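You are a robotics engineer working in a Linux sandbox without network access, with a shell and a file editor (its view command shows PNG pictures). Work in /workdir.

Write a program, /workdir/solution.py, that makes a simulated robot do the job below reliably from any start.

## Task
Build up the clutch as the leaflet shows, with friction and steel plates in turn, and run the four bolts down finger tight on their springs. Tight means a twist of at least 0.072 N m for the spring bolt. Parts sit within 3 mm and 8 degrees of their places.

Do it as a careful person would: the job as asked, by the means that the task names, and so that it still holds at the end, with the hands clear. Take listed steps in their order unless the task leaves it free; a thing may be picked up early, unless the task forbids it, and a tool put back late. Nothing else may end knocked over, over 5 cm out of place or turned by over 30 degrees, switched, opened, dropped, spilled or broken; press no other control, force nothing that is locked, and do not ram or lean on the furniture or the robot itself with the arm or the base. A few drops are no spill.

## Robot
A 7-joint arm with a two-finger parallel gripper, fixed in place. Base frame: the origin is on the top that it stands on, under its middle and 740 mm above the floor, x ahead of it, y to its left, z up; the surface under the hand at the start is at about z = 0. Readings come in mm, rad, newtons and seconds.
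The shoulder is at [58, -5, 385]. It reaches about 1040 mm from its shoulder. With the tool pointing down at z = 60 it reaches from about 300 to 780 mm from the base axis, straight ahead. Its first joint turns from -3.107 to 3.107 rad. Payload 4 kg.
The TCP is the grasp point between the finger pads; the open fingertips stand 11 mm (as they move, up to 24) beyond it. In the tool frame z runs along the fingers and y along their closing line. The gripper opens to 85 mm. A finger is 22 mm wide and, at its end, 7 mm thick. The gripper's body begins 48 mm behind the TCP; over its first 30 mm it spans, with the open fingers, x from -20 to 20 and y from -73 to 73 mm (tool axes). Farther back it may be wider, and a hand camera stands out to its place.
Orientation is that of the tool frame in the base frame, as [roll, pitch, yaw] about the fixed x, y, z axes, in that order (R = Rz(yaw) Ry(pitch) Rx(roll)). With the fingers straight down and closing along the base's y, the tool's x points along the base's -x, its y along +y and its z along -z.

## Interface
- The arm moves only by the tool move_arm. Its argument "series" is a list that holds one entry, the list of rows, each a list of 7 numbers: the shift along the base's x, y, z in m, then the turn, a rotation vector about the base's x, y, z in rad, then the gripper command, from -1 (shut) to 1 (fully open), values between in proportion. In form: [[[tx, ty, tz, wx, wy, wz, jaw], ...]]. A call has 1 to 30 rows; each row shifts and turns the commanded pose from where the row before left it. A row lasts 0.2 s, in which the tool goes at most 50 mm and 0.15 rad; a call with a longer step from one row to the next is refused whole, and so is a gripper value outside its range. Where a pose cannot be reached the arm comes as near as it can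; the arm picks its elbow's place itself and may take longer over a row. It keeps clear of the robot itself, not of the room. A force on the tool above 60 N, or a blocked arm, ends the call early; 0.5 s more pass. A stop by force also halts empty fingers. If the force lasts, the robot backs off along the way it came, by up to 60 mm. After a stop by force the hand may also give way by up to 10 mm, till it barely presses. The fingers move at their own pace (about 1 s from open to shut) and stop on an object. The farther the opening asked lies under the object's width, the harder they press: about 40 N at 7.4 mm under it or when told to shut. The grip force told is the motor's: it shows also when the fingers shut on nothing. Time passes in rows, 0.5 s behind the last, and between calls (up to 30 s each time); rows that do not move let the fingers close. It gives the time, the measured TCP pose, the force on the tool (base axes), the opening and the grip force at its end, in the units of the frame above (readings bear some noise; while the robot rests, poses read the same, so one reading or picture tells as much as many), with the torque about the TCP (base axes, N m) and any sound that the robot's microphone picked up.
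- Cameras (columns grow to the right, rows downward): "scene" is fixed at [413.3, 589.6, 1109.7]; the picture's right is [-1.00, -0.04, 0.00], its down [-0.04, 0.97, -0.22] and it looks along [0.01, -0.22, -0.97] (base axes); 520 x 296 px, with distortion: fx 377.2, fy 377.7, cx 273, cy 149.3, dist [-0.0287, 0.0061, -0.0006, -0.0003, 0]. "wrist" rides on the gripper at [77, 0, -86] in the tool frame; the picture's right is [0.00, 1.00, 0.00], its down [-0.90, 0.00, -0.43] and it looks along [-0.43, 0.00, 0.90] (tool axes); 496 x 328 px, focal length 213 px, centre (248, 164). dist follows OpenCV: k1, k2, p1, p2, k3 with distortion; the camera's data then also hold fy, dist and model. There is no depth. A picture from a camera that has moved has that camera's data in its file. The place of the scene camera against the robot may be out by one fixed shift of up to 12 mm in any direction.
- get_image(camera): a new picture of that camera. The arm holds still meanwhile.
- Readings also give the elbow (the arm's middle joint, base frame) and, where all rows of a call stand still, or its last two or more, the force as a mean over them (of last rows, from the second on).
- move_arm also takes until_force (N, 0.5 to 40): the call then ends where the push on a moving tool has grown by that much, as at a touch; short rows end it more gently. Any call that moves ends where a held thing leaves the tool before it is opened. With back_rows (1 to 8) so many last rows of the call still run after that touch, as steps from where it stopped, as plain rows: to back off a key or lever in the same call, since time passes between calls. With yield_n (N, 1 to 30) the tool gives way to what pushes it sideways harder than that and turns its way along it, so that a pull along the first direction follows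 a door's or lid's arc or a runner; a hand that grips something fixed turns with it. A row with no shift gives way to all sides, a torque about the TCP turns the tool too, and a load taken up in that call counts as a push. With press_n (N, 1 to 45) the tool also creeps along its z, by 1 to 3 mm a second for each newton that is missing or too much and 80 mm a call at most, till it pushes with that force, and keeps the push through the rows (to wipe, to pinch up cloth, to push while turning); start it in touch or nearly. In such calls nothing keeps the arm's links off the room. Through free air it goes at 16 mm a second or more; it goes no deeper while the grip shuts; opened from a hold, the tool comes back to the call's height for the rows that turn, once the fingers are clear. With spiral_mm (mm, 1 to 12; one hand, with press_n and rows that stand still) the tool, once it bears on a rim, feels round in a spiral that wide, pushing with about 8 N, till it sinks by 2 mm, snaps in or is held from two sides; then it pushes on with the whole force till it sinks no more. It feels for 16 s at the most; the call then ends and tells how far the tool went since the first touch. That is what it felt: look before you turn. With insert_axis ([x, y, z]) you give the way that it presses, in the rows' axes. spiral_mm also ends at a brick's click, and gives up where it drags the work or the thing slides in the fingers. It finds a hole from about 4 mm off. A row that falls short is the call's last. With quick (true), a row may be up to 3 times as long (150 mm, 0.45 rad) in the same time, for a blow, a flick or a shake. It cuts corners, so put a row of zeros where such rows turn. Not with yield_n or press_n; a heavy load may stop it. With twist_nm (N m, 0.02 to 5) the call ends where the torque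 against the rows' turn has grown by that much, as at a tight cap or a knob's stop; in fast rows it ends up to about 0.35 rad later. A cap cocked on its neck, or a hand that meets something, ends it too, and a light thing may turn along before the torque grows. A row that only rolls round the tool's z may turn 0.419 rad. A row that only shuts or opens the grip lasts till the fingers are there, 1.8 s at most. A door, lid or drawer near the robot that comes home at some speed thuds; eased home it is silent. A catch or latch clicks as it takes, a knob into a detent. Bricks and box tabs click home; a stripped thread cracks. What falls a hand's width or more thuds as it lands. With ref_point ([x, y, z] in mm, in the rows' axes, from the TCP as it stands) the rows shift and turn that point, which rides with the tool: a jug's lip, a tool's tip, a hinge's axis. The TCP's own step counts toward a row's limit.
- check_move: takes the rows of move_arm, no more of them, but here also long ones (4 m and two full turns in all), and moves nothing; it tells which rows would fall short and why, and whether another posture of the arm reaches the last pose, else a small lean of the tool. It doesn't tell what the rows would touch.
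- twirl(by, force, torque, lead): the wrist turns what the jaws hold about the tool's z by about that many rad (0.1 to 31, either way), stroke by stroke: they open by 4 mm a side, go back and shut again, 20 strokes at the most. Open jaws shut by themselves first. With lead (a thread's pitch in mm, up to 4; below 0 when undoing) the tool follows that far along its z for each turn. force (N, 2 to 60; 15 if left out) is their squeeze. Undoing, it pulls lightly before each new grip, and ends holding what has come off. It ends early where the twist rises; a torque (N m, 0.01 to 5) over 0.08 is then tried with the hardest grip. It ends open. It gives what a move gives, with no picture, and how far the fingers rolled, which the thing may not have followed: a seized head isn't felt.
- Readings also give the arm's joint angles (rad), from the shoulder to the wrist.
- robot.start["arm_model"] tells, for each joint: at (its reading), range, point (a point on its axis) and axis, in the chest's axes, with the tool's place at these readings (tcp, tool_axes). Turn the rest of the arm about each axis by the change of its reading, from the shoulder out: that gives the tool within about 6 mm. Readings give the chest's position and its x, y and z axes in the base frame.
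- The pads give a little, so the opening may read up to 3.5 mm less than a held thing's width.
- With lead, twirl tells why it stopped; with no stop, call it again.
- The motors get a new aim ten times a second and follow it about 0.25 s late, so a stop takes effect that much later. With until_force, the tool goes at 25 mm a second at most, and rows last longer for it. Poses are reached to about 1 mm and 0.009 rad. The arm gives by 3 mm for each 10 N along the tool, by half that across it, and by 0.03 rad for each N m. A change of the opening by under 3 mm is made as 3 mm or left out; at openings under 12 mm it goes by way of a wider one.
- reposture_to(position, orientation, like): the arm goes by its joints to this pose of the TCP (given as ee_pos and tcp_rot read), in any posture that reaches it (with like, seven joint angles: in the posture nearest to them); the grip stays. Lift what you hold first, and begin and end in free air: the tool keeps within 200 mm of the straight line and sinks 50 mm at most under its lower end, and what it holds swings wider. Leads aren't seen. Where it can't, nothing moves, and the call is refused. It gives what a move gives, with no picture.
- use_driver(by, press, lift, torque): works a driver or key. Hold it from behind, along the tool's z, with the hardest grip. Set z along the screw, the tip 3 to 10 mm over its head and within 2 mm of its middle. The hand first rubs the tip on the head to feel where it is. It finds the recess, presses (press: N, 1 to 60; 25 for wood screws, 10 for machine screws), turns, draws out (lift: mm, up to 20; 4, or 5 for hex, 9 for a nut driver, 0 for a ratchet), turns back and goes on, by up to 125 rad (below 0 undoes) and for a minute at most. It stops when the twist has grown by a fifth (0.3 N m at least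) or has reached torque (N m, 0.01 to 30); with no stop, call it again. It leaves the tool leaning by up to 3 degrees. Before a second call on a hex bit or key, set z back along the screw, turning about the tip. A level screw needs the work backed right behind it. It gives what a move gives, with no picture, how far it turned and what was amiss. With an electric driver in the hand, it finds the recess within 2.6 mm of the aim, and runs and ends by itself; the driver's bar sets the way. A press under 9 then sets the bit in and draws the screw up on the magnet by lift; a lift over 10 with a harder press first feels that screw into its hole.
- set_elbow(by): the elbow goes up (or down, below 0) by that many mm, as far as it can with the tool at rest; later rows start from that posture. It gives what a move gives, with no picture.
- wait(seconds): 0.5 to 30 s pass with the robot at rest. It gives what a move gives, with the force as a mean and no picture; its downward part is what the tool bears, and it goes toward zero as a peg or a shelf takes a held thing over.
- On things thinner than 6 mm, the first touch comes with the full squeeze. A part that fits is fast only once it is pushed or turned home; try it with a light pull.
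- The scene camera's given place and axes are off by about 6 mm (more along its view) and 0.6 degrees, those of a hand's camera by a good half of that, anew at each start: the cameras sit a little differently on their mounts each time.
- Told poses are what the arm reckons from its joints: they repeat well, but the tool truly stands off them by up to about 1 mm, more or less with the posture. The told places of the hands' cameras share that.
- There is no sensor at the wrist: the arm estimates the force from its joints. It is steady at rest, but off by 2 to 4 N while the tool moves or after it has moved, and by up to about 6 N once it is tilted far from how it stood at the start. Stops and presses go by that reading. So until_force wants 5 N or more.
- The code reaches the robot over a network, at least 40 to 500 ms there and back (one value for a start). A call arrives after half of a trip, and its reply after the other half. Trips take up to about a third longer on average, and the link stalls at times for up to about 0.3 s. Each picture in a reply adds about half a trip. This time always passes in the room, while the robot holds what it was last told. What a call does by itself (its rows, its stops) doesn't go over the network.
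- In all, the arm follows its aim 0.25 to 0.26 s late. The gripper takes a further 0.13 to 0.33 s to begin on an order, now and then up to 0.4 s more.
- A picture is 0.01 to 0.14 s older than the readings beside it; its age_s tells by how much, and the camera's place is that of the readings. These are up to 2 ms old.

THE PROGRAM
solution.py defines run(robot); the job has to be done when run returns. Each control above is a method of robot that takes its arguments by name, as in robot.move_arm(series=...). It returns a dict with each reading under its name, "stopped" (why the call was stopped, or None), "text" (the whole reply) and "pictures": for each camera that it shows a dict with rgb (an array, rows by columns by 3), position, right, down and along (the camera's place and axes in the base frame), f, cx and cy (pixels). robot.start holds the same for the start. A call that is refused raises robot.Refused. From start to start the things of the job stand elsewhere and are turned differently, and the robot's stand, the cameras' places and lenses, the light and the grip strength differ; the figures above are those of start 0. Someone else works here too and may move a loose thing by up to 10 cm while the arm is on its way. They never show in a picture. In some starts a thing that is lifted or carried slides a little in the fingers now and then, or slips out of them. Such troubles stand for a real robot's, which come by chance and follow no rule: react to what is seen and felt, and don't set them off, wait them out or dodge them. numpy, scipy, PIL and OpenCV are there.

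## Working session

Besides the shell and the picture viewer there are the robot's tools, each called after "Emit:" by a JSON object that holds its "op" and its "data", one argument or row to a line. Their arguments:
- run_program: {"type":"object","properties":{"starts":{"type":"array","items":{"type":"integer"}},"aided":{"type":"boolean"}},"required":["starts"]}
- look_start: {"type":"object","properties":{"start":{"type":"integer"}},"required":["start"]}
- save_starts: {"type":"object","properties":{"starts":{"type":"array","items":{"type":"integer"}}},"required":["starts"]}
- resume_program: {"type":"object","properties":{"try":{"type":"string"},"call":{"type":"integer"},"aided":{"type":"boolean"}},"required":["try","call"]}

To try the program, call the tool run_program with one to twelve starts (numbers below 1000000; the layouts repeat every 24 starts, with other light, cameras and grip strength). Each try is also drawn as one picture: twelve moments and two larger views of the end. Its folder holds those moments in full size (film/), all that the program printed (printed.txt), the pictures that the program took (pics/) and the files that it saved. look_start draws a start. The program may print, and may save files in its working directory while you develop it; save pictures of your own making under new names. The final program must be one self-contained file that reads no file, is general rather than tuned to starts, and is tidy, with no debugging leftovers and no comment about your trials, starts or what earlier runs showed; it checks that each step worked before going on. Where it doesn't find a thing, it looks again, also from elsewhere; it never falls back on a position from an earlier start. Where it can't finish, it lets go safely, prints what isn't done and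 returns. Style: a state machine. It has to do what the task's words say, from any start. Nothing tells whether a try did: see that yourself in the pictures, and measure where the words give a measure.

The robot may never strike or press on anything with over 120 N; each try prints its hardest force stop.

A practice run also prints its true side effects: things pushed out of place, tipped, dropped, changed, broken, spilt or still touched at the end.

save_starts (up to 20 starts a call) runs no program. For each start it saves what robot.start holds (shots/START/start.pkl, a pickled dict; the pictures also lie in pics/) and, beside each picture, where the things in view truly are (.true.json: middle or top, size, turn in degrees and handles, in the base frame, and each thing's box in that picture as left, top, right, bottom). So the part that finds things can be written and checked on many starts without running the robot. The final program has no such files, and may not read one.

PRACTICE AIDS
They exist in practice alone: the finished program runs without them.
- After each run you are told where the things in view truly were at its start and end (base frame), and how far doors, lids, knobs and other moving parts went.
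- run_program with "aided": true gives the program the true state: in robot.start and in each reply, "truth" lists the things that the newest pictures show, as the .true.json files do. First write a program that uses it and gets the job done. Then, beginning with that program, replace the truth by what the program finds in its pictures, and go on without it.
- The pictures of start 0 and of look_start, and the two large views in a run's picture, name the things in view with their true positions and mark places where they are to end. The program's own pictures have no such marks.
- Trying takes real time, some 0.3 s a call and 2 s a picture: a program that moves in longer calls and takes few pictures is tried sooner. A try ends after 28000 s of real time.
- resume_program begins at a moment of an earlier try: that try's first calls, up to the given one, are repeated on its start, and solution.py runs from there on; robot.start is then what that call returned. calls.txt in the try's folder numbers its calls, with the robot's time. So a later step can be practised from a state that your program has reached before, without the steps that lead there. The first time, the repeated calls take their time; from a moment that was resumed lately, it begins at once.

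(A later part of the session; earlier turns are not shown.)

```bash
cd /workdir && cat src/c_vision.py src/d_shapes.py
```

```text
# ---------------------------------------------------------------------------------------------
# Pictures and the fitting of outlines
# ---------------------------------------------------------------------------------------------

NO_SHIFT = Pose(np.zeros(3))
CAMERA_ON_TOOL = Pose(vec(77, 0, -86), np.array([[0, -0.902, -0.432], [1, 0, 0], [0, -0.432, 0.902]]))


def ramp(values, low, high):
    return np.clip((values - low) / (high - low), 0, 1).astype(np.float32)


def sample(image, uv):
    """Bilinear samples of an image; zero outside it."""
    flat = np.clip(uv.reshape(-1, 2), -1e4, 1e4).astype(np.float32)
    count = len(flat)
    flat = np.vstack([flat, np.zeros((512 - count % 512, 2), np.float32)]).reshape(-1, 512, 2)
    values = cv2.remap(image, flat, None, cv2.INTER_LINEAR)
    return values.reshape(-1, *image.shape[2:])[:count].reshape(uv.shape[:-1] + image.shape[2:])


class Picture:
    """A picture with its camera. Those of the hand camera know the tool's pose and opening."""

    def __init__(self, data, mount=NO_SHIFT, tool=None, opening=None, mat=None):
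        self.rgb = np.asarray(data["rgb"], np.float32)
        u, _, vt = np.linalg.svd(np.stack([data["right"], data["down"], data["along"]], 1))
        self.told = Pose(vec(*data["position"]), u @ vt)
        self.camera = self.told @ mount
        self.focal = vec(data["f"], data.get("fy", data["f"]))
        self.centre = vec(data["cx"], data["cy"])
        self.dist = vec(*data["dist"]) if data.get("dist") is not None else np.zeros(5)
        self.tool, self.opening = tool, opening
        self.smooth = cv2.GaussianBlur(self.rgb, (0, 0), 0.6)
        self.free = np.ones(self.rgb.shape[:2], np.float32)
        self.free[:2], self.free[-2:], self.free[:, :2], self.free[:, -2:] = 0, 0, 0, 0
        if tool is not None:
            self.mask_hand()
        self.set_mat(vec(100, 100, 100) if mat is None else mat)

    def set_mat(self, mat):
        """Colours are judged as log ratios to the colour of the bench mat."""
        tone = np.log((self.smooth + 6) / (mat + 6)).astype(np.float32)
        self.red = tone[..., 0] - tone[..., 1]
        self.yellow = tone[..., 1] - tone[..., 2]
        self.warm = tone[..., 0] - tone[..., 2]
        self.bright = tone[..., 1]

    def mask_hand(self):
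        fingers, links = finger_points(self.opening), hand_balls(self.opening)[:-len(BODY_BALLS)]
        links = (links[:, None, :3] + 10 * np.vstack([np.eye(3), -np.eye(3)])).reshape(-1, 3)
        hand = np.zeros(self.free.shape, np.uint8)
        for points, side in itertools.product((fingers, links), (-1, 1)):
            self.fill(hand, self.tool(points[side * points[:, 1] >= 0]))
        self.fill(hand, self.tool(list(itertools.product((-20, 20), (-40, 40), (-48, -60)))))
        self.free[cv2.dilate(hand, np.ones((3, 3))) > 0] = 0

    def fill(self, mask, points, value=1):
        """Paints the convex hull of some points into a mask."""
        uv = self.project(points)
        uv = np.round(16 * uv[np.abs(uv).max(1) < 5e3]).astype(np.int32)
        if len(uv) > 2:
            cv2.fillConvexPoly(mask, cv2.convexHull(uv), value, shift=4)

    def cover(self, solids, grow=0):
        """The pixels that the solids take up."""
        mask = np.zeros(self.free.shape, np.uint8)
        for solid in solids:
            for piece in solid.pieces():
                self.fill(mask, piece)
        return cv2.dilate(mask, np.ones((2 * grow + 1, 2 * grow + 1))) > 0

    def project(self, points):
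        q = self.camera.local(points)
        xy = q[..., :2] / np.maximum(q[..., 2:], 1e-3)
        if self.dist.any():
            k1, k2, p1, p2, k3 = self.dist
            x, y = xy[..., 0], xy[..., 1]
            r2 = np.minimum(x * x + y * y, 2.5)
            gain = 1 + r2 * (k1 + r2 * (k2 + r2 * k3))
            xy = np.stack([x * gain + 2 * p1 * x * y + p2 * (r2 + 2 * x * x),
                           y * gain + p1 * (r2 + 2 * y * y) + 2 * p2 * x * y], -1)
        return self.centre + self.focal * xy

    def rays(self, uv):
        """The directions in which pixels of an undistorted picture look."""
        xy = (uv - self.centre) / self.focal
        return unit(np.concatenate([xy, np.ones_like(xy[..., :1])], -1)) @ self.camera.R.T

    def at(self, image, points):
        return sample(image, self.project(points))

    def sees(self, points, solids=()):
        """Which points are in the picture and hidden by neither the hand nor the solids."""
        points = np.asarray(points, float)
        seen = self.at(self.free, points) > 0.99
        if solids:
            steps = np.r_[1.5:30:2.0, 30:130:5.0][:, None]
            way = points[..., None, :] + steps * unit(self.camera.p - points)[..., None, :]
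            seen &= clearance(solids, way, table=False) > -0.3
        return seen

    def find_edges(self, points, tangents, reach):
        """For points of an outline: picture normals, the offsets of the nearest edges, validity."""
        uv = self.project(points)
        along = unit(self.project(points + 0.1 * tangents) - uv)
        normal = np.stack([-along[:, 1], along[:, 0]], 1)
        offsets = np.arange(-reach - 0.5, reach + 0.51, 0.25)
        profile = sample(self.smooth, uv[:, None] + offsets[:, None] * normal[:, None])
        slope = np.linalg.norm(profile[:, 4:] - profile[:, :-4], axis=-1)
        offsets = offsets[2:-2]
        best = (slope * np.exp(-0.5 * (offsets / reach) ** 2)).argmax(1)
        peak = slope[np.arange(len(best)), best]
        near = np.abs(offsets - offsets[best][:, None]) <= 1
        weight = np.maximum(slope - 0.6 * peak[:, None], 0) * near
        offset = (weight * offsets).sum(1) / (weight.sum(1) + 1e-9)
        return normal, offset, (best > 0) & (best < len(offsets) - 1) & (peak > 6)

    def edge_strength(self, points, tangents):
        """How plainly an edge runs through each point along its tangent, from 0 to 1."""
        uv = self.project(points)
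        along = 0.7 * unit(self.project(points + 0.1 * tangents) - uv)
        across = np.stack([-along[..., 1], along[..., 0]], -1)
        slopes = [np.linalg.norm(sample(self.smooth, uv + d) - sample(self.smooth, uv - d), axis=-1)
                  for d in (across, along)]
        slope = np.maximum(slopes[0] - slopes[1], 0)
        return slope / (slope + 15) * (sample(self.free, uv) > 0.99)


class Grid:
    """A level square of cells onto which pictures are laid."""

    def __init__(self, centre, half, cell, height):
        self.cell = cell
        ticks = np.arange(-int(half / cell), int(half / cell) + 1) * cell
        x, y = np.meshgrid(centre[0] + ticks, centre[1] + ticks)
        self.points = np.stack([x, y, np.full_like(x, height)], -1)

    def mosaic(self, pictures, feature):
        """A feature of the pictures on the grid, nearer cameras counting more, and where seen."""
        total, weight = 0.0, 0.0
        for picture in pictures:
            uv = picture.project(self.points)
            span = np.linalg.norm(self.points - picture.camera.p, axis=-1)
            share = (sample(picture.free, uv) > 0.99) * (300 / span) ** 10
            total, weight = total + share * sample(feature(picture), uv), weight + share
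        return (total / (weight + 1e-12)).astype(np.float32), weight > 0

    def matches(self, image, template, radius, yaws, count, apart):
        """The best places of a template as (score, level pose).

        The template maps x and y to a list of (region, weight); the score is the weighted sum of
        the image's means over the regions.
        """
        ticks = np.arange(-int(radius / self.cell), int(radius / self.cell) + 1) * self.cell
        x, y = np.meshgrid(ticks, ticks)
        best, turn = np.full(image.shape, -9.0), np.zeros(image.shape)
        for yaw in yaws:
            c, s = np.cos(yaw), np.sin(yaw)
            kernel = sum(weight * region / region.sum()
                         for region, weight in template(c * x + s * y, c * y - s * x))
            score = cv2.filter2D(image, -1, kernel.astype(np.float32),
                                 borderType=cv2.BORDER_CONSTANT)
            turn[score > best] = yaw
            best = np.maximum(best, score)
        found = []
        for _ in range(count):
            k = np.unravel_index(best.argmax(), best.shape)
            found.append((float(best[k]), level(*self.points[k], turn[k])))
            best[flat_distance(self.points, self.points[k]) < apart] = -9
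        return found


@dataclass
class Outline:
    """Edge points of a shape. Where the wall under an edge faces the camera, its foot counts."""
    points: np.ndarray
    tangents: np.ndarray
    walls: np.ndarray                        # outward normals times the wall's height

    def __add__(self, other):
        return Outline(np.vstack([self.points, other.points]),
                       np.vstack([self.tangents, other.tangents]),
                       np.vstack([self.walls, other.walls]))

    def moved(self, pose):
        return Outline(pose(self.points), self.tangents @ pose.R.T, self.walls @ pose.R.T)

    def repeated(self, count):
        copies = [self.moved(level(0, 0, 0, 2 * PI * k / count)) for k in range(count)]
        return sum(copies[1:], copies[0])

    def seen_from(self, pose, eye):
        """The points and tangents in the base frame, and how far each can be trusted."""
        sight = unit(pose.local(eye) - self.points)
        facing = (self.walls * sight).sum(1)
        points = self.points - np.outer((facing > 0) * np.linalg.norm(self.walls, axis=1), UP)
        return pose(points), self.tangents @ pose.R.T, np.where(facing > 0.3, 0.4, 1.0)


def arc(radius, z, count, start=0.0, end=2 * PI, wall=0.0, centre=(0, 0)):
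    """Edge points on a circle; wall is the height under it, below zero for a bore."""
    angles = start + (end - start) * (np.arange(count) + 0.5) / count
    return Outline(radius * heading(angles) + [*centre, z], heading(angles + PI / 2),
                   wall * heading(angles))


def stroke(start, end, count, wall=0.0):
    """Edge points on a level line whose wall is on its right."""
    start, end = vec(*start), vec(*end)
    along = np.tile(unit(end - start), (count, 1))
    points = start + np.outer((np.arange(count) + 0.5) / count, end - start)
    return Outline(points, along, wall * np.cross(along, UP))


def rectangle(half_x, half_y, z, count, wall=0.0):
    sides = (stroke((half_x, -half_y, z), (half_x, half_y, z), count, wall)
             + stroke((half_x, half_y, z), (-half_x, half_y, z), count, wall))
    return sides.repeated(2)


def scan_outline(pictures, outline, poses, hiders=lambda pose: ()):
    """How well the pictures' edges bear out an outline at each of some poses near each other."""
    scores = np.zeros(len(poses))
    for picture in pictures:
        points, tangents, trust = outline.seen_from(poses[0], picture.camera.p)
        seen = picture.sees(points, hiders(poses[0]))
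        points, tangents = poses[0].local(points[seen]), tangents[seen] @ poses[0].R
        p, R = np.array([pose.p for pose in poses]), np.array([pose.R.T for pose in poses])
        scores += picture.edge_strength(points @ R + p[:, None], tangents @ R) @ trust[seen]
    return scores / (len(pictures) * len(outline.points))


def slide_outline(pictures, outline, pose, span, step, hiders=lambda pose: ()):
    """The level shift of a pose, by span at most, at which an outline fits the pictures best."""
    ticks = np.arange(-int(span / step), int(span / step) + 1) * step
    poses = [pose] + [pose.shifted((x, y, 0)) for x in ticks for y in ticks]
    return poses[scan_outline(pictures, outline, poses, hiders).argmax()]


def freedoms(spread, axes=np.eye(3)):
    """Columns for how far a pose may be off: three shifts and three turns along some axes."""
    return linalg.block_diag(axes, axes) * spread


def fit_outline(pictures, outline, pose, free, reaches, hiders=lambda pose: (), mount=None):
    """Moves an outline onto the edges in the pictures; returns its pose and the share that fits.

    With a mount, the hand camera's error is fitted too, and returned as a third value.
    """
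    share, drift = 0.0, np.zeros(6)
    if mount is not None:
        spread = vec(5, 5, 8, 0.012, 0.012, 0.012)
        free = linalg.block_diag(free, freedoms(spread))
        drift = np.r_[drift, mount.offset_from(NO_SHIFT) / spread]
    for reach in reaches:
        rows, misses, weights, looked = [], [], [], 0
        for picture in pictures:
            points, tangents, trust = outline.seen_from(pose, picture.camera.p)
            seen = picture.sees(points, hiders(pose))
            if seen.sum() < 3:
                continue
            looked += seen.sum()
            normal, offset, valid = picture.find_edges(points[seen], tangents[seen], reach)
            points, normal = points[seen][valid], normal[valid] * picture.focal
            q = picture.camera.local(points)
            pull = np.c_[normal, -(normal * q[:, :2]).sum(1) / q[:, 2]] / q[:, 2:]
            push = pull @ picture.camera.R.T
            columns = [push, np.cross(points - pose.p, push)]
            rows.append(np.hstack(columns + ([] if mount is None else [-pull, -np.cross(q, pull)])))
            misses.append(offset[valid])
            weights.append(trust[seen][valid])
        if not looked:
            break
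        rows, misses, weights = np.vstack(rows) @ free, np.concatenate(misses), np.concatenate(weights)
        step = np.zeros(len(drift))
        for scale in (0.6 * reach, 0.4 * reach, 0.25 * reach, 0.25 * reach):
            w = weights / (1 + ((misses - rows @ step) / scale) ** 2) ** 2
            step = np.linalg.solve((rows.T * w) @ rows + np.eye(len(drift)),
                                   (rows.T * w) @ misses - drift)
        pose, drift = pose.nudged(free @ step), drift + step
        share = float((np.abs(misses - rows @ step) < 0.7).sum() / looked)
        if mount is not None:
            mount = mount @ NO_SHIFT.nudged((free @ step)[6:])
            for picture in pictures:
                picture.camera = picture.told @ mount
    return (pose, share) if mount is None else (pose, share, mount)


class Patch:
    """The piece of a picture round a small part, with how much each pixel is of its colour."""
    FINE = 4

    def __init__(self, picture, place, size, colour, hiders=(), alike=()):
        """Pixels behind the hiders or on solids that are alike in colour do not count."""
        self.picture = picture
        depth = max(picture.camera.local(place)[2], 50.0)
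        half = int(size * picture.focal[0] / depth * 1.25) + 3
        self.corner = np.round(picture.project(place)) - half
        uv = np.stack(np.meshgrid(*[np.arange(2 * half + 1)] * 2), -1) + self.corner
        self.share = sample(colour(picture), uv)
        self.weight = sample(picture.free * ~picture.cover(alike, 1), uv)
        if hiders:
            span = np.linalg.norm(place - picture.camera.p) - 10
            seen = picture.sees(picture.camera.p + span * picture.rays(uv[::3, ::3]), hiders)
            self.weight *= cv2.resize(seen.astype(np.float32), self.share.shape)

    def draw(self, pieces, pose):
        fine = np.zeros(np.multiply(self.share.shape, self.FINE), np.uint8)
        for piece in pieces:
            uv = (self.picture.project(pose(piece)) - self.corner + 0.5) * self.FINE - 0.5
            uv -= 0.6 * unit(uv - uv.mean(0))           # filling takes in the border's pixels
            hull = cv2.convexHull(np.round(16 * np.clip(uv, -2e3, 2e3)).astype(np.int32))
            cv2.fillConvexPoly(fine, hull, 255, shift=4)
        image = cv2.resize(fine, self.share.shape, interpolation=cv2.INTER_AREA)
        return cv2.GaussianBlur(image.astype(np.float32) / 255, (0, 0), 0.7)

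    def misses(self, pieces, pose):
        return ((self.share - self.draw(pieces, pose)) * self.weight).ravel()

    def overlap(self, pieces, pose):
        """How well the shape and the colour cover each other, from 0 to 1."""
        drawn = self.draw(pieces, pose)
        near = self.weight * (cv2.dilate(drawn, np.ones((13, 13))) > 0.3)
        both, either = np.minimum(drawn, self.share) * near, np.maximum(drawn, self.share) * near
        return float(1.05 * both.sum() / (either.sum() + 0.05 * drawn.sum() + 1e-6))


def fit_silhouette(patches, pieces, pose, free, rounds=8):
    """Moves a shape onto its colour in the patches; returns its pose and the mean overlap."""
    sizes = np.linalg.norm(free * vec(1, 1, 1, 10, 10, 10)[:, None], axis=0)
    free, nudges = free[:, sizes > 0.05], 0.5 / sizes[sizes > 0.05]
    drift = np.zeros(len(nudges))

    def misses(at):
        return np.concatenate([patch.misses(pieces, at) for patch in patches])

    for _ in range(rounds):
        rows = np.stack([(misses(pose.nudged(-size * way)) - misses(pose.nudged(size * way))) / (2 * size)
                         for way, size in zip(free.T, nudges)], 1)
        step = np.linalg.solve(rows.T @ rows + np.eye(len(drift)), rows.T @ misses(pose) - drift)
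        pose, drift = pose.nudged(free @ step), drift + step
        if np.abs(step / nudges).max() < 0.05:
            break
    return pose, float(np.mean([patch.overlap(pieces, pose) for patch in patches]))


# ---------------------------------------------------------------------------------------------
# The fixed things: basket, leaflet, spring block and plate rests
# ---------------------------------------------------------------------------------------------

BASE_HALF, BASE_TOP = (78.0, 72.0), 7.0
FLANGE_TOP, HUB_TOP, RIM_TOP, POST_TOP = 41.8, 57.7, 67.0, 85.9
POSTS = [vec(x * 19.85, y * 19.85, POST_TOP) for x, y in ((1, 1), (-1, -1), (-1, 1), (1, -1))]
POST_HOLES = arc(3.06, POST_TOP, 16, centre=POSTS[0][:2]).repeated(4)
BASE_OUTLINE = rectangle(*BASE_HALF, BASE_TOP, 24, wall=BASE_TOP)
RIM_OUTLINE = (arc(58.9, RIM_TOP, 5, 0.2, PI / 4 - 0.2)
               + arc(61.5, RIM_TOP, 5, 0.2, PI / 4 - 0.2)).repeated(8)
BASKET_OUTLINE = (POST_HOLES + BASE_OUTLINE + RIM_OUTLINE + arc(37.9, HUB_TOP, 40)
                  + arc(6.7, 52.3, 16))


def basket_hiders(pose):
    return [Tube(pose, 74, 9, 20), Tube(pose, 61, 0, RIM_TOP - 1, 59),
            Tube(pose, 41, 0, HUB_TOP - 1, 38.5)] + [
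        Tube(pose @ level(*post[:2]), 5.5, 0, POST_TOP - 1) for post in POSTS]


def basket_template(x, y):
    inside = (np.abs(x) < BASE_HALF[0]) & (np.abs(y) < BASE_HALF[1])
    around = (np.abs(x) < BASE_HALF[0] + 15) & (np.abs(y) < BASE_HALF[1] + 15)
    r = np.hypot(x, y)
    return [(inside & (r > 77), 1.0), (around & ~inside, -1.5), (r < 50, -1.0)]


def redness(picture):
    return ramp(picture.red, 0.7, 0.95)


def spot_baskets(picture):
    """Rough poses of what may be the basket on its red base, the likeliest first."""
    grid = Grid((100, 0), 800, 4.0, BASE_TOP)
    red, _ = grid.mosaic([picture], redness)
    found = grid.matches(red, basket_template, 130, np.radians(np.arange(0, 180, 6)), 6, 120)
    ranked = []
    for score, pose in found:
        around = pose(125 * heading(np.linspace(0, 2 * PI, 60)))
        on_mat = (picture.at(picture.warm, around) < -0.05).mean()
        if score > 0.08 and 250 < flat_distance(pose.p, SHOULDER) < 700:
            ranked.append((score * (0.2 + on_mat), level(*pose.p[:2], 0, pose.yaw)))
    return [pose for _, pose in sorted(ranked, key=lambda item: -item[0])]


def locate_basket(picture, near):
    """The basket's pose in a picture from above, or None."""
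    grid = Grid(near, 220, 2.0, BASE_TOP)
    red, _ = grid.mosaic([picture], redness)
    score, rough = grid.matches(red, basket_template, 130, np.radians(np.arange(0, 180, 3)), 1, 1)[0]
    fits = [fit_outline([picture], BASE_OUTLINE, level(*rough.p[:2], 0, rough.yaw + turn),
                        freedoms((10, 10, 8, 0, 0, 0.1)), (4, 3, 2, 1.5), basket_hiders)
            for turn in (0, PI / 2)]
    pose, share = max(fits, key=lambda fit: fit[1])
    if score < 0.15 or share < 0.45:
        return None
    pose, share = fit_outline([picture], BASKET_OUTLINE, pose, freedoms((5, 5, 8, 0.02, 0.02, 0.03)),
                              (2, 1.5), basket_hiders)
    return level(*pose.p[:2], 0, pose.yaw) if share > 0.52 else None


def calibrate(pictures, basket, mount):
    """The basket's pose, the share of its edges that fit, and the error of the camera's mount."""
    marks = BASKET_OUTLINE.points[::8]
    sightings = []
    for picture in pictures:
        picture.camera = picture.told @ mount
        pose = slide_outline([picture], BASKET_OUTLINE, basket, 24, 1.5, basket_hiders)
        pose, share = fit_outline([picture], BASKET_OUTLINE, pose, freedoms((9, 9, 9, 0.02, 0.02, 0.03)),
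                                  (3, 2, 2, 1.5), basket_hiders)
        if share > 0.5:
            sightings.append((picture, picture.camera.local(pose(marks))))
    if len(sightings) < 3:
        return basket, 0.0, mount

    def unpack(x):
        return level(x[0], x[1], 0, x[2]), Pose(x[3:6], rot(x[6:]))

    def misses(x):
        pose, error = unpack(x)
        return np.concatenate([x[3:6] / 5, x[6:] / 0.01] + [
            ((picture.told @ error).local(pose(marks)) - seen).ravel() * 0.2
            for picture, seen in sightings])

    first = np.r_[basket.p[:2], basket.yaw, mount.p, rotvec_of(mount.R)]
    basket, mount = unpack(optimize.least_squares(misses, first, loss="soft_l1", x_scale="jac").x)
    for picture in pictures:
        picture.camera = picture.told @ mount
    return fit_outline(pictures, BASKET_OUTLINE, basket, freedoms((9, 9, 0, 0, 0, 0.05)), (2, 1.5, 1.5),
                       basket_hiders, mount)


def mat_colour(picture, basket):
    """The colour of the bench mat: the middle of the bluer half of what lies round the basket."""
    points = Grid(basket.p, 260, 6.0, 0).points.reshape(-1, 3)
    colours = picture.at(picture.smooth, points[picture.sees(points)])
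    blue = np.log((colours[:, 2] + 6) / (colours[:, 0] + 6))
    return np.median(colours[blue > np.median(blue)], axis=0)


LEAFLET_HALF, LEAFLET_LONG, LEAFLET_LEAN = 210.0, 305.0, np.radians(30)
LEAFLET_SLOPE = Pose(np.zeros(3), rot(vec(PI / 2 + LEAFLET_LEAN, 0, 0)))


def leaflet_solid(pose, margin=0.0):
    """The leaflet whose foot is along the pose's x and which leans back toward its -y."""
    return Box(pose @ LEAFLET_SLOPE @ level(0, LEAFLET_LONG / 2, 60 - margin),
               (LEAFLET_HALF + margin, LEAFLET_LONG / 2 + margin / 4, 60))


def face_leaflet(pictures, basket):
    """The basket's pose turned so that the leaflet is on its -y side, or None if unclear."""
    x, y = np.meshgrid(np.linspace(-130, 130, 30), np.linspace(15, 130, 15))
    sheet = (level(0, -158) @ LEAFLET_SLOPE)(np.stack([x, y, 0 * x], -1).reshape(-1, 3))
    scores = []
    for quarter in range(4):
        points = basket.turned(quarter * PI / 2)(sheet)
        shares = []
        for picture in pictures:
            seen = points[picture.sees(points)]
            paper = ((picture.at(picture.bright, seen) > 0.35) & (picture.at(picture.warm, seen) > 0.25)
                     & (picture.at(picture.warm, seen) < 0.85))
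            shares.append(paper.sum() / max(len(seen), 150))
        scores.append(np.mean(shares))
    best = int(np.argmax(scores))
    return basket.turned(best * PI / 2) if scores[best] > 0.15 else None


def locate_leaflet(pictures, basket):
    """The pose of the middle of the leaflet's foot, or None."""
    sheet = rectangle(LEAFLET_HALF, LEAFLET_LONG / 2, 0, 30).moved(
        LEAFLET_SLOPE @ level(0, LEAFLET_LONG / 2))
    poses = [basket @ level(x, y, 2) for x in np.arange(-150, 151, 3) for y in range(-180, -139, 3)]
    poses.sort(key=lambda pose: flat_distance(pose.p, basket((0, -158, 0))))
    pose, share = fit_outline(pictures, sheet, poses[scan_outline(pictures, sheet, poses).argmax()],
                              freedoms((9, 9, 3, 0.03, 0.01, 0.08)), (5, 4, 3, 2, 1.5))
    return pose if share > 0.55 else None


BLOCK_HALF, BLOCK_TOP = (108.0, 40.0), 20.0
WIDE_HOLE = vec(92, 23, BLOCK_TOP)
BLOCK_HOLES = sum((arc(3.5, BLOCK_TOP, 10, centre=(x, 23)) for x in (-92, -46, 0, 46)),
                  arc(5, BLOCK_TOP, 14, centre=WIDE_HOLE[:2]))
BLOCK_OUTLINE = rectangle(*BLOCK_HALF, BLOCK_TOP, 20) + BLOCK_HOLES


def locate_block(pictures, near, half, hiders):
    """The pose of the wooden block that holds the springs, or None."""
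    def template(x, y):
        beyond = np.maximum(np.abs(x) - BLOCK_HALF[0], np.abs(y) - BLOCK_HALF[1])
        return [(beyond < 0, 1.0), ((beyond > 4) & (beyond < 20), -1.0)]

    grid = Grid(near, half, 3.0, BLOCK_TOP)
    wood, _ = grid.mosaic(pictures, brownish)
    score, rough = grid.matches(wood, template, 145, np.radians(np.arange(0, 180, 3)), 1, 1)[0]
    fits = []
    for pose in (level(*rough.p[:2], 0, rough.yaw + turn) for turn in (0, PI)):
        pose = slide_outline(pictures, BLOCK_OUTLINE, pose, 8, 2, lambda _: hiders)
        fits.append(fit_outline(pictures, BLOCK_OUTLINE, pose, freedoms((6, 6, 0, 0, 0, 0.06)), (4, 3, 2, 1.5),
                                lambda _: hiders))
    pose, share = max(fits, key=lambda fit: scan_outline(pictures, BLOCK_HOLES, [fit[0]])[0])
    return pose if score > 0.4 and share > 0.4 else None
```

```bash
cd /workdir && cat src/e_parts.py src/f_bench.py
```

```text
# ---------------------------------------------------------------------------------------------
# The loose parts: their shapes and colours, and how they are found in pictures
# ---------------------------------------------------------------------------------------------

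def greyish(picture):
    return ramp(picture.warm, 0.12, 0.24) * ramp(picture.warm, 0.62, 0.48)


def brownish(picture):
    return ramp(picture.warm, 0.4, 0.6) * ramp(picture.red, 0.85, 0.7)


def bluish(picture):
    return ramp(picture.warm, -0.1, -0.32)


def with_glare(picture, share):
    """Adds to a colour's share the small washed-out spots that border on it."""
    count, spots, stats, _ = cv2.connectedComponentsWithStats(np.uint8(picture.smooth[..., 0] > 235))
    rim = cv2.dilate(share, np.ones((5, 5))) > 0.5
    own = (np.bincount(spots[rim], minlength=count) > 0.1 * stats[:, 4]) & (stats[:, 4] < 1200)
    return np.maximum(share, own[spots] & (spots > 0))


def brassy(picture):
    share = np.maximum(ramp(picture.yellow - 1.3 * picture.red, 0.06, 0.26),
                       ramp(picture.yellow, 0.6, 0.75) * ramp(picture.red, 0.5, 0.42))
    share *= ramp(picture.yellow, 0.15, 0.35)
    shine = ramp(picture.bright, 0.5, 0.8) * ramp(picture.yellow, 0.2, 0.3)
    return with_glare(picture, np.maximum(share, shine * (cv2.dilate(share, np.ones((3, 3))) > 0.5)))


def coppery(picture):
    return with_glare(picture, ramp(picture.yellow - 0.2 * picture.red, 0.14, 0.34) * ramp(picture.red, 0.2, 0.42)
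                      * ramp(picture.yellow - 1.3 * picture.red, 0.25, 0.1))


def grey_or_red(picture):
    return np.maximum(greyish(picture), ramp(picture.red - picture.yellow, 0.03, 0.12))


def off_mat(picture):
    return np.maximum(ramp(np.abs(picture.warm), 0.12, 0.26), ramp(picture.red, 0.1, 0.2))


@dataclass(eq=False)
class Kind:
    """A kind of part. All are turned about their own z; drums are (radius, low, high[, bore])."""
    name: str
    count: int
    drums: list
    colour: callable
    rests: tuple = (0,)                      # the tilts, in degrees, at which it lies still
    circles: Outline = None                  # edges that are the same at any turn about z
    marks: Outline = None                    # edges that show the turn
    repeats: int = 1                         # how often they repeat round z

    @property
    def radius(self):
        return max(drum[0] for drum in self.drums)

    @property
    def middle(self):
        return UP * (self.drums[0][1] + self.drums[-1][2]) / 2

    @property
    def outline(self):
        return self.circles if self.marks is None else self.circles + self.marks

    def pieces(self, sunk=False):
        """Convex pieces for its patch of colour, which is a little smaller than the part.

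        The foot of a part that is sunk in a hole is left out.
        """
        ends = self.drums[0][1] + 1.0, self.drums[-1][2] - 0.5
        return [Tube(NO_SHIFT, radius - 0.6, *np.clip((low, high), *ends)).pieces()[0]
                for radius, low, high in (self.drums[1:] if sunk else self.drums)]

    def points(self):
        return np.vstack([piece for solid in self.solids(NO_SHIFT) for piece in solid.pieces()])

    def resting(self, place, R, floor):
        """Its pose with its origin over a place when it rests on a level floor."""
        return Pose(vec(*place[:2], floor - (self.points() @ R[2]).min()), R)

    def solids(self, pose):
        return [Tube(pose, *drum) for drum in self.drums]

    def own_hiders(self, pose):
        return [Tube(pose, 16, 7, 17)] if self is PRESSURE else []


def tab(inner, outer, half, z):
    return (stroke((inner, -half, z), (outer, -half, z), 3) + stroke((outer, half, z), (inner, half, z), 3)
            + stroke((outer, -half, z), (outer, half, z), 4))


FRICTION = Kind("friction plate", 4, [(55.8, 0, 3, 45), (61.7, 0, 3, 55)], brownish,
                circles=arc(45.9, 3, 64), repeats=8,
                marks=(tab(56.5, 62.2, 6.1, 2.3) + arc(55.85, 3, 6, 0.14, PI / 4 - 0.14)).repeated(8))
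STEEL = Kind("steel plate", 3, [(55.5, 0, 2, 42)], greyish,
             circles=arc(55.5, 2, 72, wall=2), repeats=12,
             marks=(arc(44.6, 2, 3, -0.09, 0.09, -2) + arc(42, 2, 3, 0.15, PI / 6 - 0.15, -2)
                    + stroke((42.4, 5, 2), (43.8, 5, 2), 1)
                    + stroke((42.4, -5, 2), (43.8, -5, 2), 1)).repeated(12))
PRESSURE = Kind("pressure plate", 1, [(55, 0, 6.3), (16.6, 6.3, 18.3)], greyish,
                circles=arc(55, 6.3, 72, wall=6.3) + arc(16.6, 18.3, 24) + arc(13.3, 18.3, 24),
                marks=arc(6.1, 5.5, 16, centre=POSTS[0][:2]).repeated(4), repeats=4)
BEARING = Kind("release bearing", 1, [(13, 0, 8)], grey_or_red,
               circles=arc(13, 8, 32, wall=8) + arc(10.64, 8, 32) + arc(7.23, 8, 24) + arc(4.9, 8, 16))
PIN = Kind("lifter pin", 1, [(4.2, 0, 14.5), (7.5, 14.5, 23)], coppery, rests=(0, 77, 90, 180))
SPRING = Kind("spring", 4, [(8.5, 0, 27)], bluish, rests=(0, 90))
BOLT = Kind("bolt", 4, [(2.8, -13, 0), (9.5, 0, 1.2), (6.6, 1.2, 10)], brassy, rests=(0, 61, 110, 180))
RINGS = (FRICTION, STEEL)
PLATES = RINGS + (PRESSURE,)
KINDS = PLATES + (BEARING, SPRING, BOLT, PIN)


@dataclass(eq=False)
class Part:
    kind: Kind
    pose: Pose
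    measured: bool = False                   # False while only its middle is roughly known
    fitted: bool = False
    tight: bool = False
    failures: int = 0
    shunned: list = field(default_factory=list)      # turns of the tool whose grips have failed

    @property
    def middle(self):
        return self.pose(self.kind.middle)

    def sits_at(self, pose):
        """Whether a pose found for it is the one that it should have. A bolt's height is free."""
        return (pose is not None and flat_distance(pose(self.kind.middle), self.middle) < 3
                and pose.tilt < (0.06 if self.kind in PLATES else 0.14)
                and (self.kind is BOLT or -3 < pose.p[2] - self.pose.p[2] < 2.4))

    def solids(self):
        if self.measured or self.kind in PLATES:
            return self.kind.solids(self.pose)
        return [Tube(Pose(self.middle), 13, -13, 13)]


def spot_plates(kind, pictures, centre, half):
    """Scores and middles of what looks like plates of a kind."""
    def template(x, y):
        r = np.hypot(x, y)
        if kind is PRESSURE:
            return [(r < 52, 1.0), ((r > 60) & (r < 72), -1.0)]
        return [((r > 46) & (r < 54), 1.0), ((r > 25) & (r < 39), -0.7), ((r > 62) & (r < 72), -0.5)]

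    found = []
    for height in (3, 14):
        grid = Grid(centre, half, 2.5, height + kind.middle[2])
        found += grid.matches(grid.mosaic(pictures, kind.colour)[0], template, 75, [0], 8, 30)
    return [(score, pose.p) for score, pose in found]


def spot_small(kind, pictures, hiders, heights):
    """Scores and middles of lone patches of a kind's colour that the pictures agree on."""
    shares = [cv2.GaussianBlur(kind.colour(picture) * picture.free, (0, 0), 1.0) for picture in pictures]
    circle = heading(np.arange(12) * PI / 6)[:, :2]

    def scores(picture, share, places):
        size = picture.focal[0] * (kind.radius + 1) / np.maximum(picture.camera.local(places)[:, 2], 50)
        inner, outer = (sample(share, picture.project(places)[:, None] + k * size[:, None, None] * circle)
                        for k in (0.55, 2.1))
        return inner.mean(1) - 0.5 * (outer.mean(1) + outer.max(1))

    places = []
    for picture, share in zip(pictures, shares):
        rays = picture.rays(np.argwhere(share > 0.3)[:, ::-1])
        rays = rays[rays[:, 2] < -0.35]
        on_table = picture.camera.p + rays * ((15 - picture.camera.p[2]) / rays[:, 2:])
        score = scores(picture, share, on_table)
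        for k in strongest(score, on_table, 20, 30, least=0.12):
            places += [picture.camera.p + rays[k] * (z - picture.camera.p[2]) / rays[k, 2] for z in heights]
    if not places:
        return []
    places, total, weight = np.array(places), 0.0, 0.15
    for picture, share in zip(pictures, shares):
        trust = picture.sees(places, hiders) * np.minimum(
            1, (350 / np.linalg.norm(places - picture.camera.p, axis=1)) ** 3)
        total, weight = total + trust * scores(picture, share, places), weight + trust
    return list(zip(total / weight - 0.001 * places[:, 2], places))


def strongest(scores, places, apart, count, least):
    """The indices of the best scores whose places lie apart."""
    scores, found = np.array(scores, float), []
    while len(found) < count and len(scores) and scores.max() > least:
        found.append(int(scores.argmax()))
        scores[flat_distance(places, places[found[-1]]) < apart] = -9
    return found


def fit_edges(kind, pictures, middle, hiders):
    """The pose of a flat part near a place and the share of its edges that fit."""
    lean, fits = 0.12 * (kind is not BEARING), []
    for rise in (0, -5, 5):
        pose = Pose(middle - kind.middle + rise * UP)
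        pose = slide_outline(pictures, kind.circles, pose, 9, 1.5, lambda _: hiders)
        pose, _ = fit_outline(pictures, kind.circles, pose, freedoms((6, 6, 6, lean, lean, 0)),
                              (7, 5, 4, 3, 2) if lean else (2,), lambda _: hiders)
        if kind.marks is not None:
            poses = [pose.turned(turn) for turn in np.arange(0, 2 * PI / kind.repeats, 0.015)]
            pose = poses[scan_outline(pictures, kind.marks, poses, lambda _: hiders).argmax()]
        fits.append(fit_outline(pictures, kind.outline, pose, freedoms((4, 4, 4, lean, lean, lean / 2)),
                                (2.5, 2, 1.5, 1.5), lambda at: hiders + kind.own_hiders(at)))
    return max(fits, key=lambda fit: fit[1])


def fit_small(kind, pictures, middle, hiders, alike, floors):
    """The pose of a small part near a place and how well its silhouette fits.

    It is set down on one of the floors, given by their heights, if it is near enough to one.
    Where two ways of lying fit about as well, two pictures are not taken to be enough.
    """
    patches = [Patch(picture, middle, 19, kind.colour, hiders, alike) for picture in pictures]
    fits = []
    for tilt in np.radians(kind.rests):
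        lying, sunk = 0.1 < tilt < 3, kind is BOLT and tilt == 0
        pieces = kind.pieces(sunk)
        centre = UP * (3 if sunk else 1) if kind is BOLT else kind.middle
        turns = [rot_z(yaw) @ rot_y(tilt) for yaw in np.arange(0, 2 * PI if lying else 0.1, PI / 9)]
        poses = sorted((Pose(middle - R @ centre, R) for R in turns),
                       key=lambda pose: -sum(patch.overlap(pieces, pose) for patch in patches))
        for pose in poses[:1] + [other for other in poses if other.axis @ poses[0].axis < 0.4][:1]:
            pose, quality = fit_silhouette(patches, pieces, pose, freedoms((6, 6, 6, 0, 0, 0.6 * lying)))
            lowest = pose.p[2] if sunk else pose(kind.points())[:, 2].min()
            gap = min((floor - lowest for floor in floors if floor > 15 or not sunk), key=abs)
            if abs(gap) < 3:
                pose, quality = fit_silhouette(patches, pieces, pose.shifted(gap * UP),
                                               freedoms((4, 4, 0, 0, 0, 0.3 * lying)))
            fits.append((pose, quality - 0.08 * (abs(gap) >= 3)))
    pose, quality = max(fits, key=lambda fit: fit[1])
    doubtful = any(other.axis @ pose.axis < 0.85 and score > quality - 0.05 for other, score in fits)
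    return pose, 0.0 if doubtful and len(pictures) < 3 and kind is not SPRING else quality


def refit(kind, pictures, pose, free, hiders, alike, sunk=False):
    """A part's pose trimmed to some pictures, and how well it fits."""
    if kind.circles is None:
        patches = [Patch(picture, pose(kind.middle), 19, kind.colour, hiders, alike) for picture in pictures]
        return fit_silhouette(patches, kind.pieces(sunk), pose, free)
    return fit_outline(pictures, kind.outline, pose, free, (5, 4, 3, 2, 1.5),
                       lambda at: hiders + kind.own_hiders(at))


def ring_colour(kind, pictures, pose, hiders):
    """How much of the visible face of a ring at a pose is of the ring's colour."""
    face = pose(np.vstack([radius * heading(np.arange(60) * PI / 30) for radius in (48, 52)]) + 2 * kind.middle)
    shares = np.concatenate([picture.at(kind.colour(picture), face)[picture.sees(face, hiders)]
                             for picture in pictures])
    return float(shares.sum() / max(len(shares), 10))


# ---------------------------------------------------------------------------------------------
# What is known of the bench
# ---------------------------------------------------------------------------------------------

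STATION_HALF = 490.0                         # from the basket to the next work place, either way


def basket_solids(pose):
    corners = [Tube(pose @ level(66 * x, 60 * y), 6.5, 0, 12.5) for x in (-1, 1) for y in (-1, 1)]
    return ([Box(pose, (*BASE_HALF, BASE_TOP + 1)), Tube(pose, 69, 0, 19), Tube(pose, 61.5, 0, FLANGE_TOP),
             Tube(pose, 61.5, 0, RIM_TOP, 58.9), Tube(pose, 44, 0, HUB_TOP)] + corners
            + [Tube(pose @ level(*post[:2]), 5.5, 0, POST_TOP) for post in POSTS])


class Bench:
    """The fixed things and the parts. In the basket's frame the leaflet stands toward -y."""

    def __init__(self, headroom):
        self.basket = self.leaflet = self.block = None
        self.parts = []
        self.headroom = headroom             # the hand stays above this until the bench is known
        self.overview = []                   # pictures that show the whole station
        self.empty = []                      # (kind, place) where a close look found no such part

    def loose(self, *kinds):
        return [part for part in self.parts if part.kind in (kinds or KINDS) and not part.fitted]

    def fitted(self, *kinds):
        return [part for part in self.parts if part.kind in (kinds or KINDS) and part.fitted]

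    def missing(self, kind):
        return kind.count - sum(part.kind is kind for part in self.parts)

    def block_solid(self):
        return Box(self.block, (*BLOCK_HALF, BLOCK_TOP))

    def fixtures(self):
        found = basket_solids(self.basket)
        found.append(leaflet_solid(self.basket @ level(0, -150), 90) if self.leaflet is None
                     else leaflet_solid(self.leaflet))
        if self.block is not None:
            found.append(self.block_solid())
            found += [Tube(self.block @ level(x, -23), 6, 0, 27) for x in (-92, -46, 0, 46)]
        return found

    def surroundings(self):
        """Room that is kept clear: behind the leaflet, and over the neighbouring work places."""
        zones = [Box(self.basket @ level(0, -845), (3000, 500, 3000))]
        for side in (-1, 1):
            zones += [Box(self.basket @ level(side * (start + 500), front - 500), (500, 500, height))
                      for start, front, height in ((STATION_HALF, 500, 25), (STATION_HALF, -30, 105),
                                                   (STATION_HALF + 120, -130, 290))]
        return zones

    def things(self, but=None):
        return self.fixtures() + [solid for part in self.parts if part is not but for solid in part.solids()]

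    def obstacles(self, but=None):
        """All that the arm must not touch."""
        return STAND + self.surroundings() + self.things(but)

    def airspace(self):
        """The obstacles for free travel, with a layer over the bench for what is not known."""
        layer = Tube(level(*SHOULDER[:2]), 3000, 0, self.headroom, 200 if self.headroom > 150 else -1e3)
        return [layer] + (STAND if self.basket is None else self.obstacles())

    def hiders(self, place, but=None):
        """The solids near a place that may hide it, shrunk a little so as not to hide too much."""
        return [Shrunk(solid, 0.7) for solid in self.things(but) if solid.distance(place) < 130]

    def clutch_hiders(self, but):
        """What stands up from the basket and may hide its edges or a part in it."""
        return basket_hiders(self.basket) + [Shrunk(solid, 0.7) for part in self.fitted()
                                             if part is not but and part.kind not in RINGS
                                             for solid in part.solids()]

    def alike(self, part):
        """The solids whose colour may be taken for that of a part."""
        if part.kind is not PIN:
            return []
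        others = self.loose(FRICTION, BOLT) + self.fitted(BOLT)
        return [self.block_solid()] + [solid for other in others if other.measured for solid in other.solids()]

    def candidates(self, kind, pictures):
        """Parts that the pictures suggest and that are not yet known, the likeliest first."""
        hiders = [Tube(self.basket, 61, 0, 40), Tube(self.basket, 61, 0, RIM_TOP, 59),
                  leaflet_solid(self.leaflet)]
        if kind in PLATES:
            found = spot_plates(kind, pictures, self.basket.p, STATION_HALF + 130)
        else:
            found = spot_small(kind, pictures, hiders, (4, 10, 18, 24, 33, 50, 70))
        if kind is BEARING:
            found.append((0.9, self.block((92, -23, 24))))
        apart = 40 if kind in PLATES else 14
        rivals = [part.middle for part in self.parts if part.kind is kind
                  or part.kind not in PLATES and kind not in PLATES]
        if kind in RINGS:
            rivals += [self.basket.p] + [part.middle for part in self.loose(*RINGS)]
        rivals += [place for other, place in self.empty if other is kind]
        found = [(score - 0.3 * (abs(self.basket.local(place)[0]) > STATION_HALF), place)
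                 for score, place in found
                 if clearance(STAND + hiders, place[None], table=False) > 0
                 and all(flat_distance(place, other) > apart for other in rivals)]
        ranked = []
        for k in strongest([f[0] for f in found], np.array([f[1] for f in found]), apart, kind.count + 3, 0.2):
            score, place = found[k]
            part = Part(kind, Pose(place - kind.middle))
            if kind.circles is not None:
                near = sorted((picture for picture in pictures if picture.sees(place, hiders)),
                              key=lambda picture: np.linalg.norm(picture.camera.p - place))[:3]
                pose, share = fit_edges(kind, near, place, hiders) if near else (None, 0.0)
                if share < 0.45:
                    continue
                score *= share
                part.pose = pose if kind in PLATES else part.pose
            ranked.append((score, part))
        return [part for _, part in sorted(ranked, key=lambda item: -item[0])]

    def take_stock(self, pictures, kinds=KINDS):
        for kind in kinds:
            if self.missing(kind):
                self.parts += self.candidates(kind, pictures)[:self.missing(kind)]

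    def measure(self, part, pictures):
        """Fits a part to close pictures of its place; tells whether it is there."""
        kind, place = part.kind, part.middle
        hiders = self.hiders(place, part)
        if kind in PLATES:
            found = [(score, at) for score, at in spot_plates(kind, pictures, place, 120) if score > 0.2]
        else:
            found = spot_small(kind, pictures, hiders, np.arange(2, max(45, place[2] + 25), 3))
        found = [(score - flat_distance(at, place) / 150, at) for score, at in found
                 if flat_distance(at, place) < 25]
        if found:
            place = max(found, key=lambda item: item[0])[1]
        if kind.circles is None:
            floors = [0] + [top for solid, top in ((self.fixtures()[0], BASE_TOP + 1),
                                                   (self.block_solid(), BLOCK_TOP))
                            if solid.distance(place * [1, 1, 0]) < 8]
            pose, quality = fit_small(kind, pictures, place, hiders, self.alike(part), floors + [99])
        else:
            pose, quality = fit_edges(kind, pictures, place, hiders)
            if pose.p[2] < 2 and pose.tilt < 0.035:
                pose = level(*pose.p[:2], 0, pose.yaw)
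            if kind in RINGS and flat_distance(pose.p, self.basket.p) < 30:
                quality = min(quality, ring_colour(kind, pictures, pose, self.clutch_hiders(part)))
        note("measure", kind.name, len(pictures), quality, self.basket.local(pose(kind.middle)), np.degrees(pose.tilt))
        if quality > 0.55:
            part.pose, part.measured = pose, True
        return quality > 0.55

    def find_on_seat(self, part, pictures):
        """The pose of a part on or above the seat that it was put on, or None if it is not there."""
        kind = part.kind
        hiders = self.clutch_hiders(part)
        fits = [refit(kind, pictures, part.pose.shifted(rise * UP), freedoms((2, 2, 3, 0.05, 0.05, 0.03)),
                      hiders, self.alike(part), kind in (PIN, BOLT)) for rise in (0, 4, 9, 15, 24)]
        pose, quality = max(fits, key=lambda fit: fit[1])
        note("seat", kind.name, quality, ring_colour(kind, pictures, pose, hiders) if kind in RINGS else 0, pose.offset_from(part.pose))
        if kind in RINGS:
            return pose if quality > 0.4 and ring_colour(kind, pictures, pose, hiders) > 0.55 else None
        return pose if quality > (0.55 if kind is PRESSURE else 0.48) else None

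    def clutter(self, pictures, place):
        """The low things near a place, such as rails, that are not among the known solids."""
        grid = Grid(place, 110, 1.5, 10)
        known = [solid for solid in self.things() if solid.distance(place) < 220]
        free = marked = np.zeros(grid.points.shape[:2], bool)
        for picture in pictures:
            seen = picture.at(picture.free * ~picture.cover(known, 2), grid.points) > 0.99
            other = picture.at(off_mat(picture), grid.points) > 0.5
            free, marked = free | seen & ~other, marked | seen & other
        marked = ndimage.binary_opening(marked & ~free, np.ones((2, 2)))
        return Clutter(grid.points[0, 0], grid.cell, marked, 12.5)

    def free_spots(self, radius, near, but=None):
        """Places on the bare mat with room all round and in easy reach, the best first."""
        grid = Grid(self.basket.p, STATION_HALF, 5.0, 0)
        other, seen = grid.mosaic(self.overview, off_mat)
        room = grid.cell * ndimage.distance_transform_edt(np.pad(seen & (other < 0.5), 1))[1:-1, 1:-1]
        places, room = grid.points[::2, ::2].reshape(-1, 3), room[::2, ::2].ravel()
        for part in self.loose():
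            if part is not but:
                room = np.minimum(room, flat_distance(places, part.middle) - part.kind.radius - 5)
        tall = clearance(STAND + [leaflet_solid(self.leaflet), Tube(self.basket, 62, 0, 90)],
                         places[:, None] + 60 * UP, table=False)
        cost = (np.maximum(0, np.abs(flat_distance(places, SHOULDER) - 460) - 60) / 100
                + flat_distance(places, near) / 400 + np.maximum(0, 170 - tall) / 60
                + np.maximum(0, radius + 30 - room) / 40)
        return places[strongest(np.where(room > radius, -cost, -9), places, 70, 4, -8)]
```

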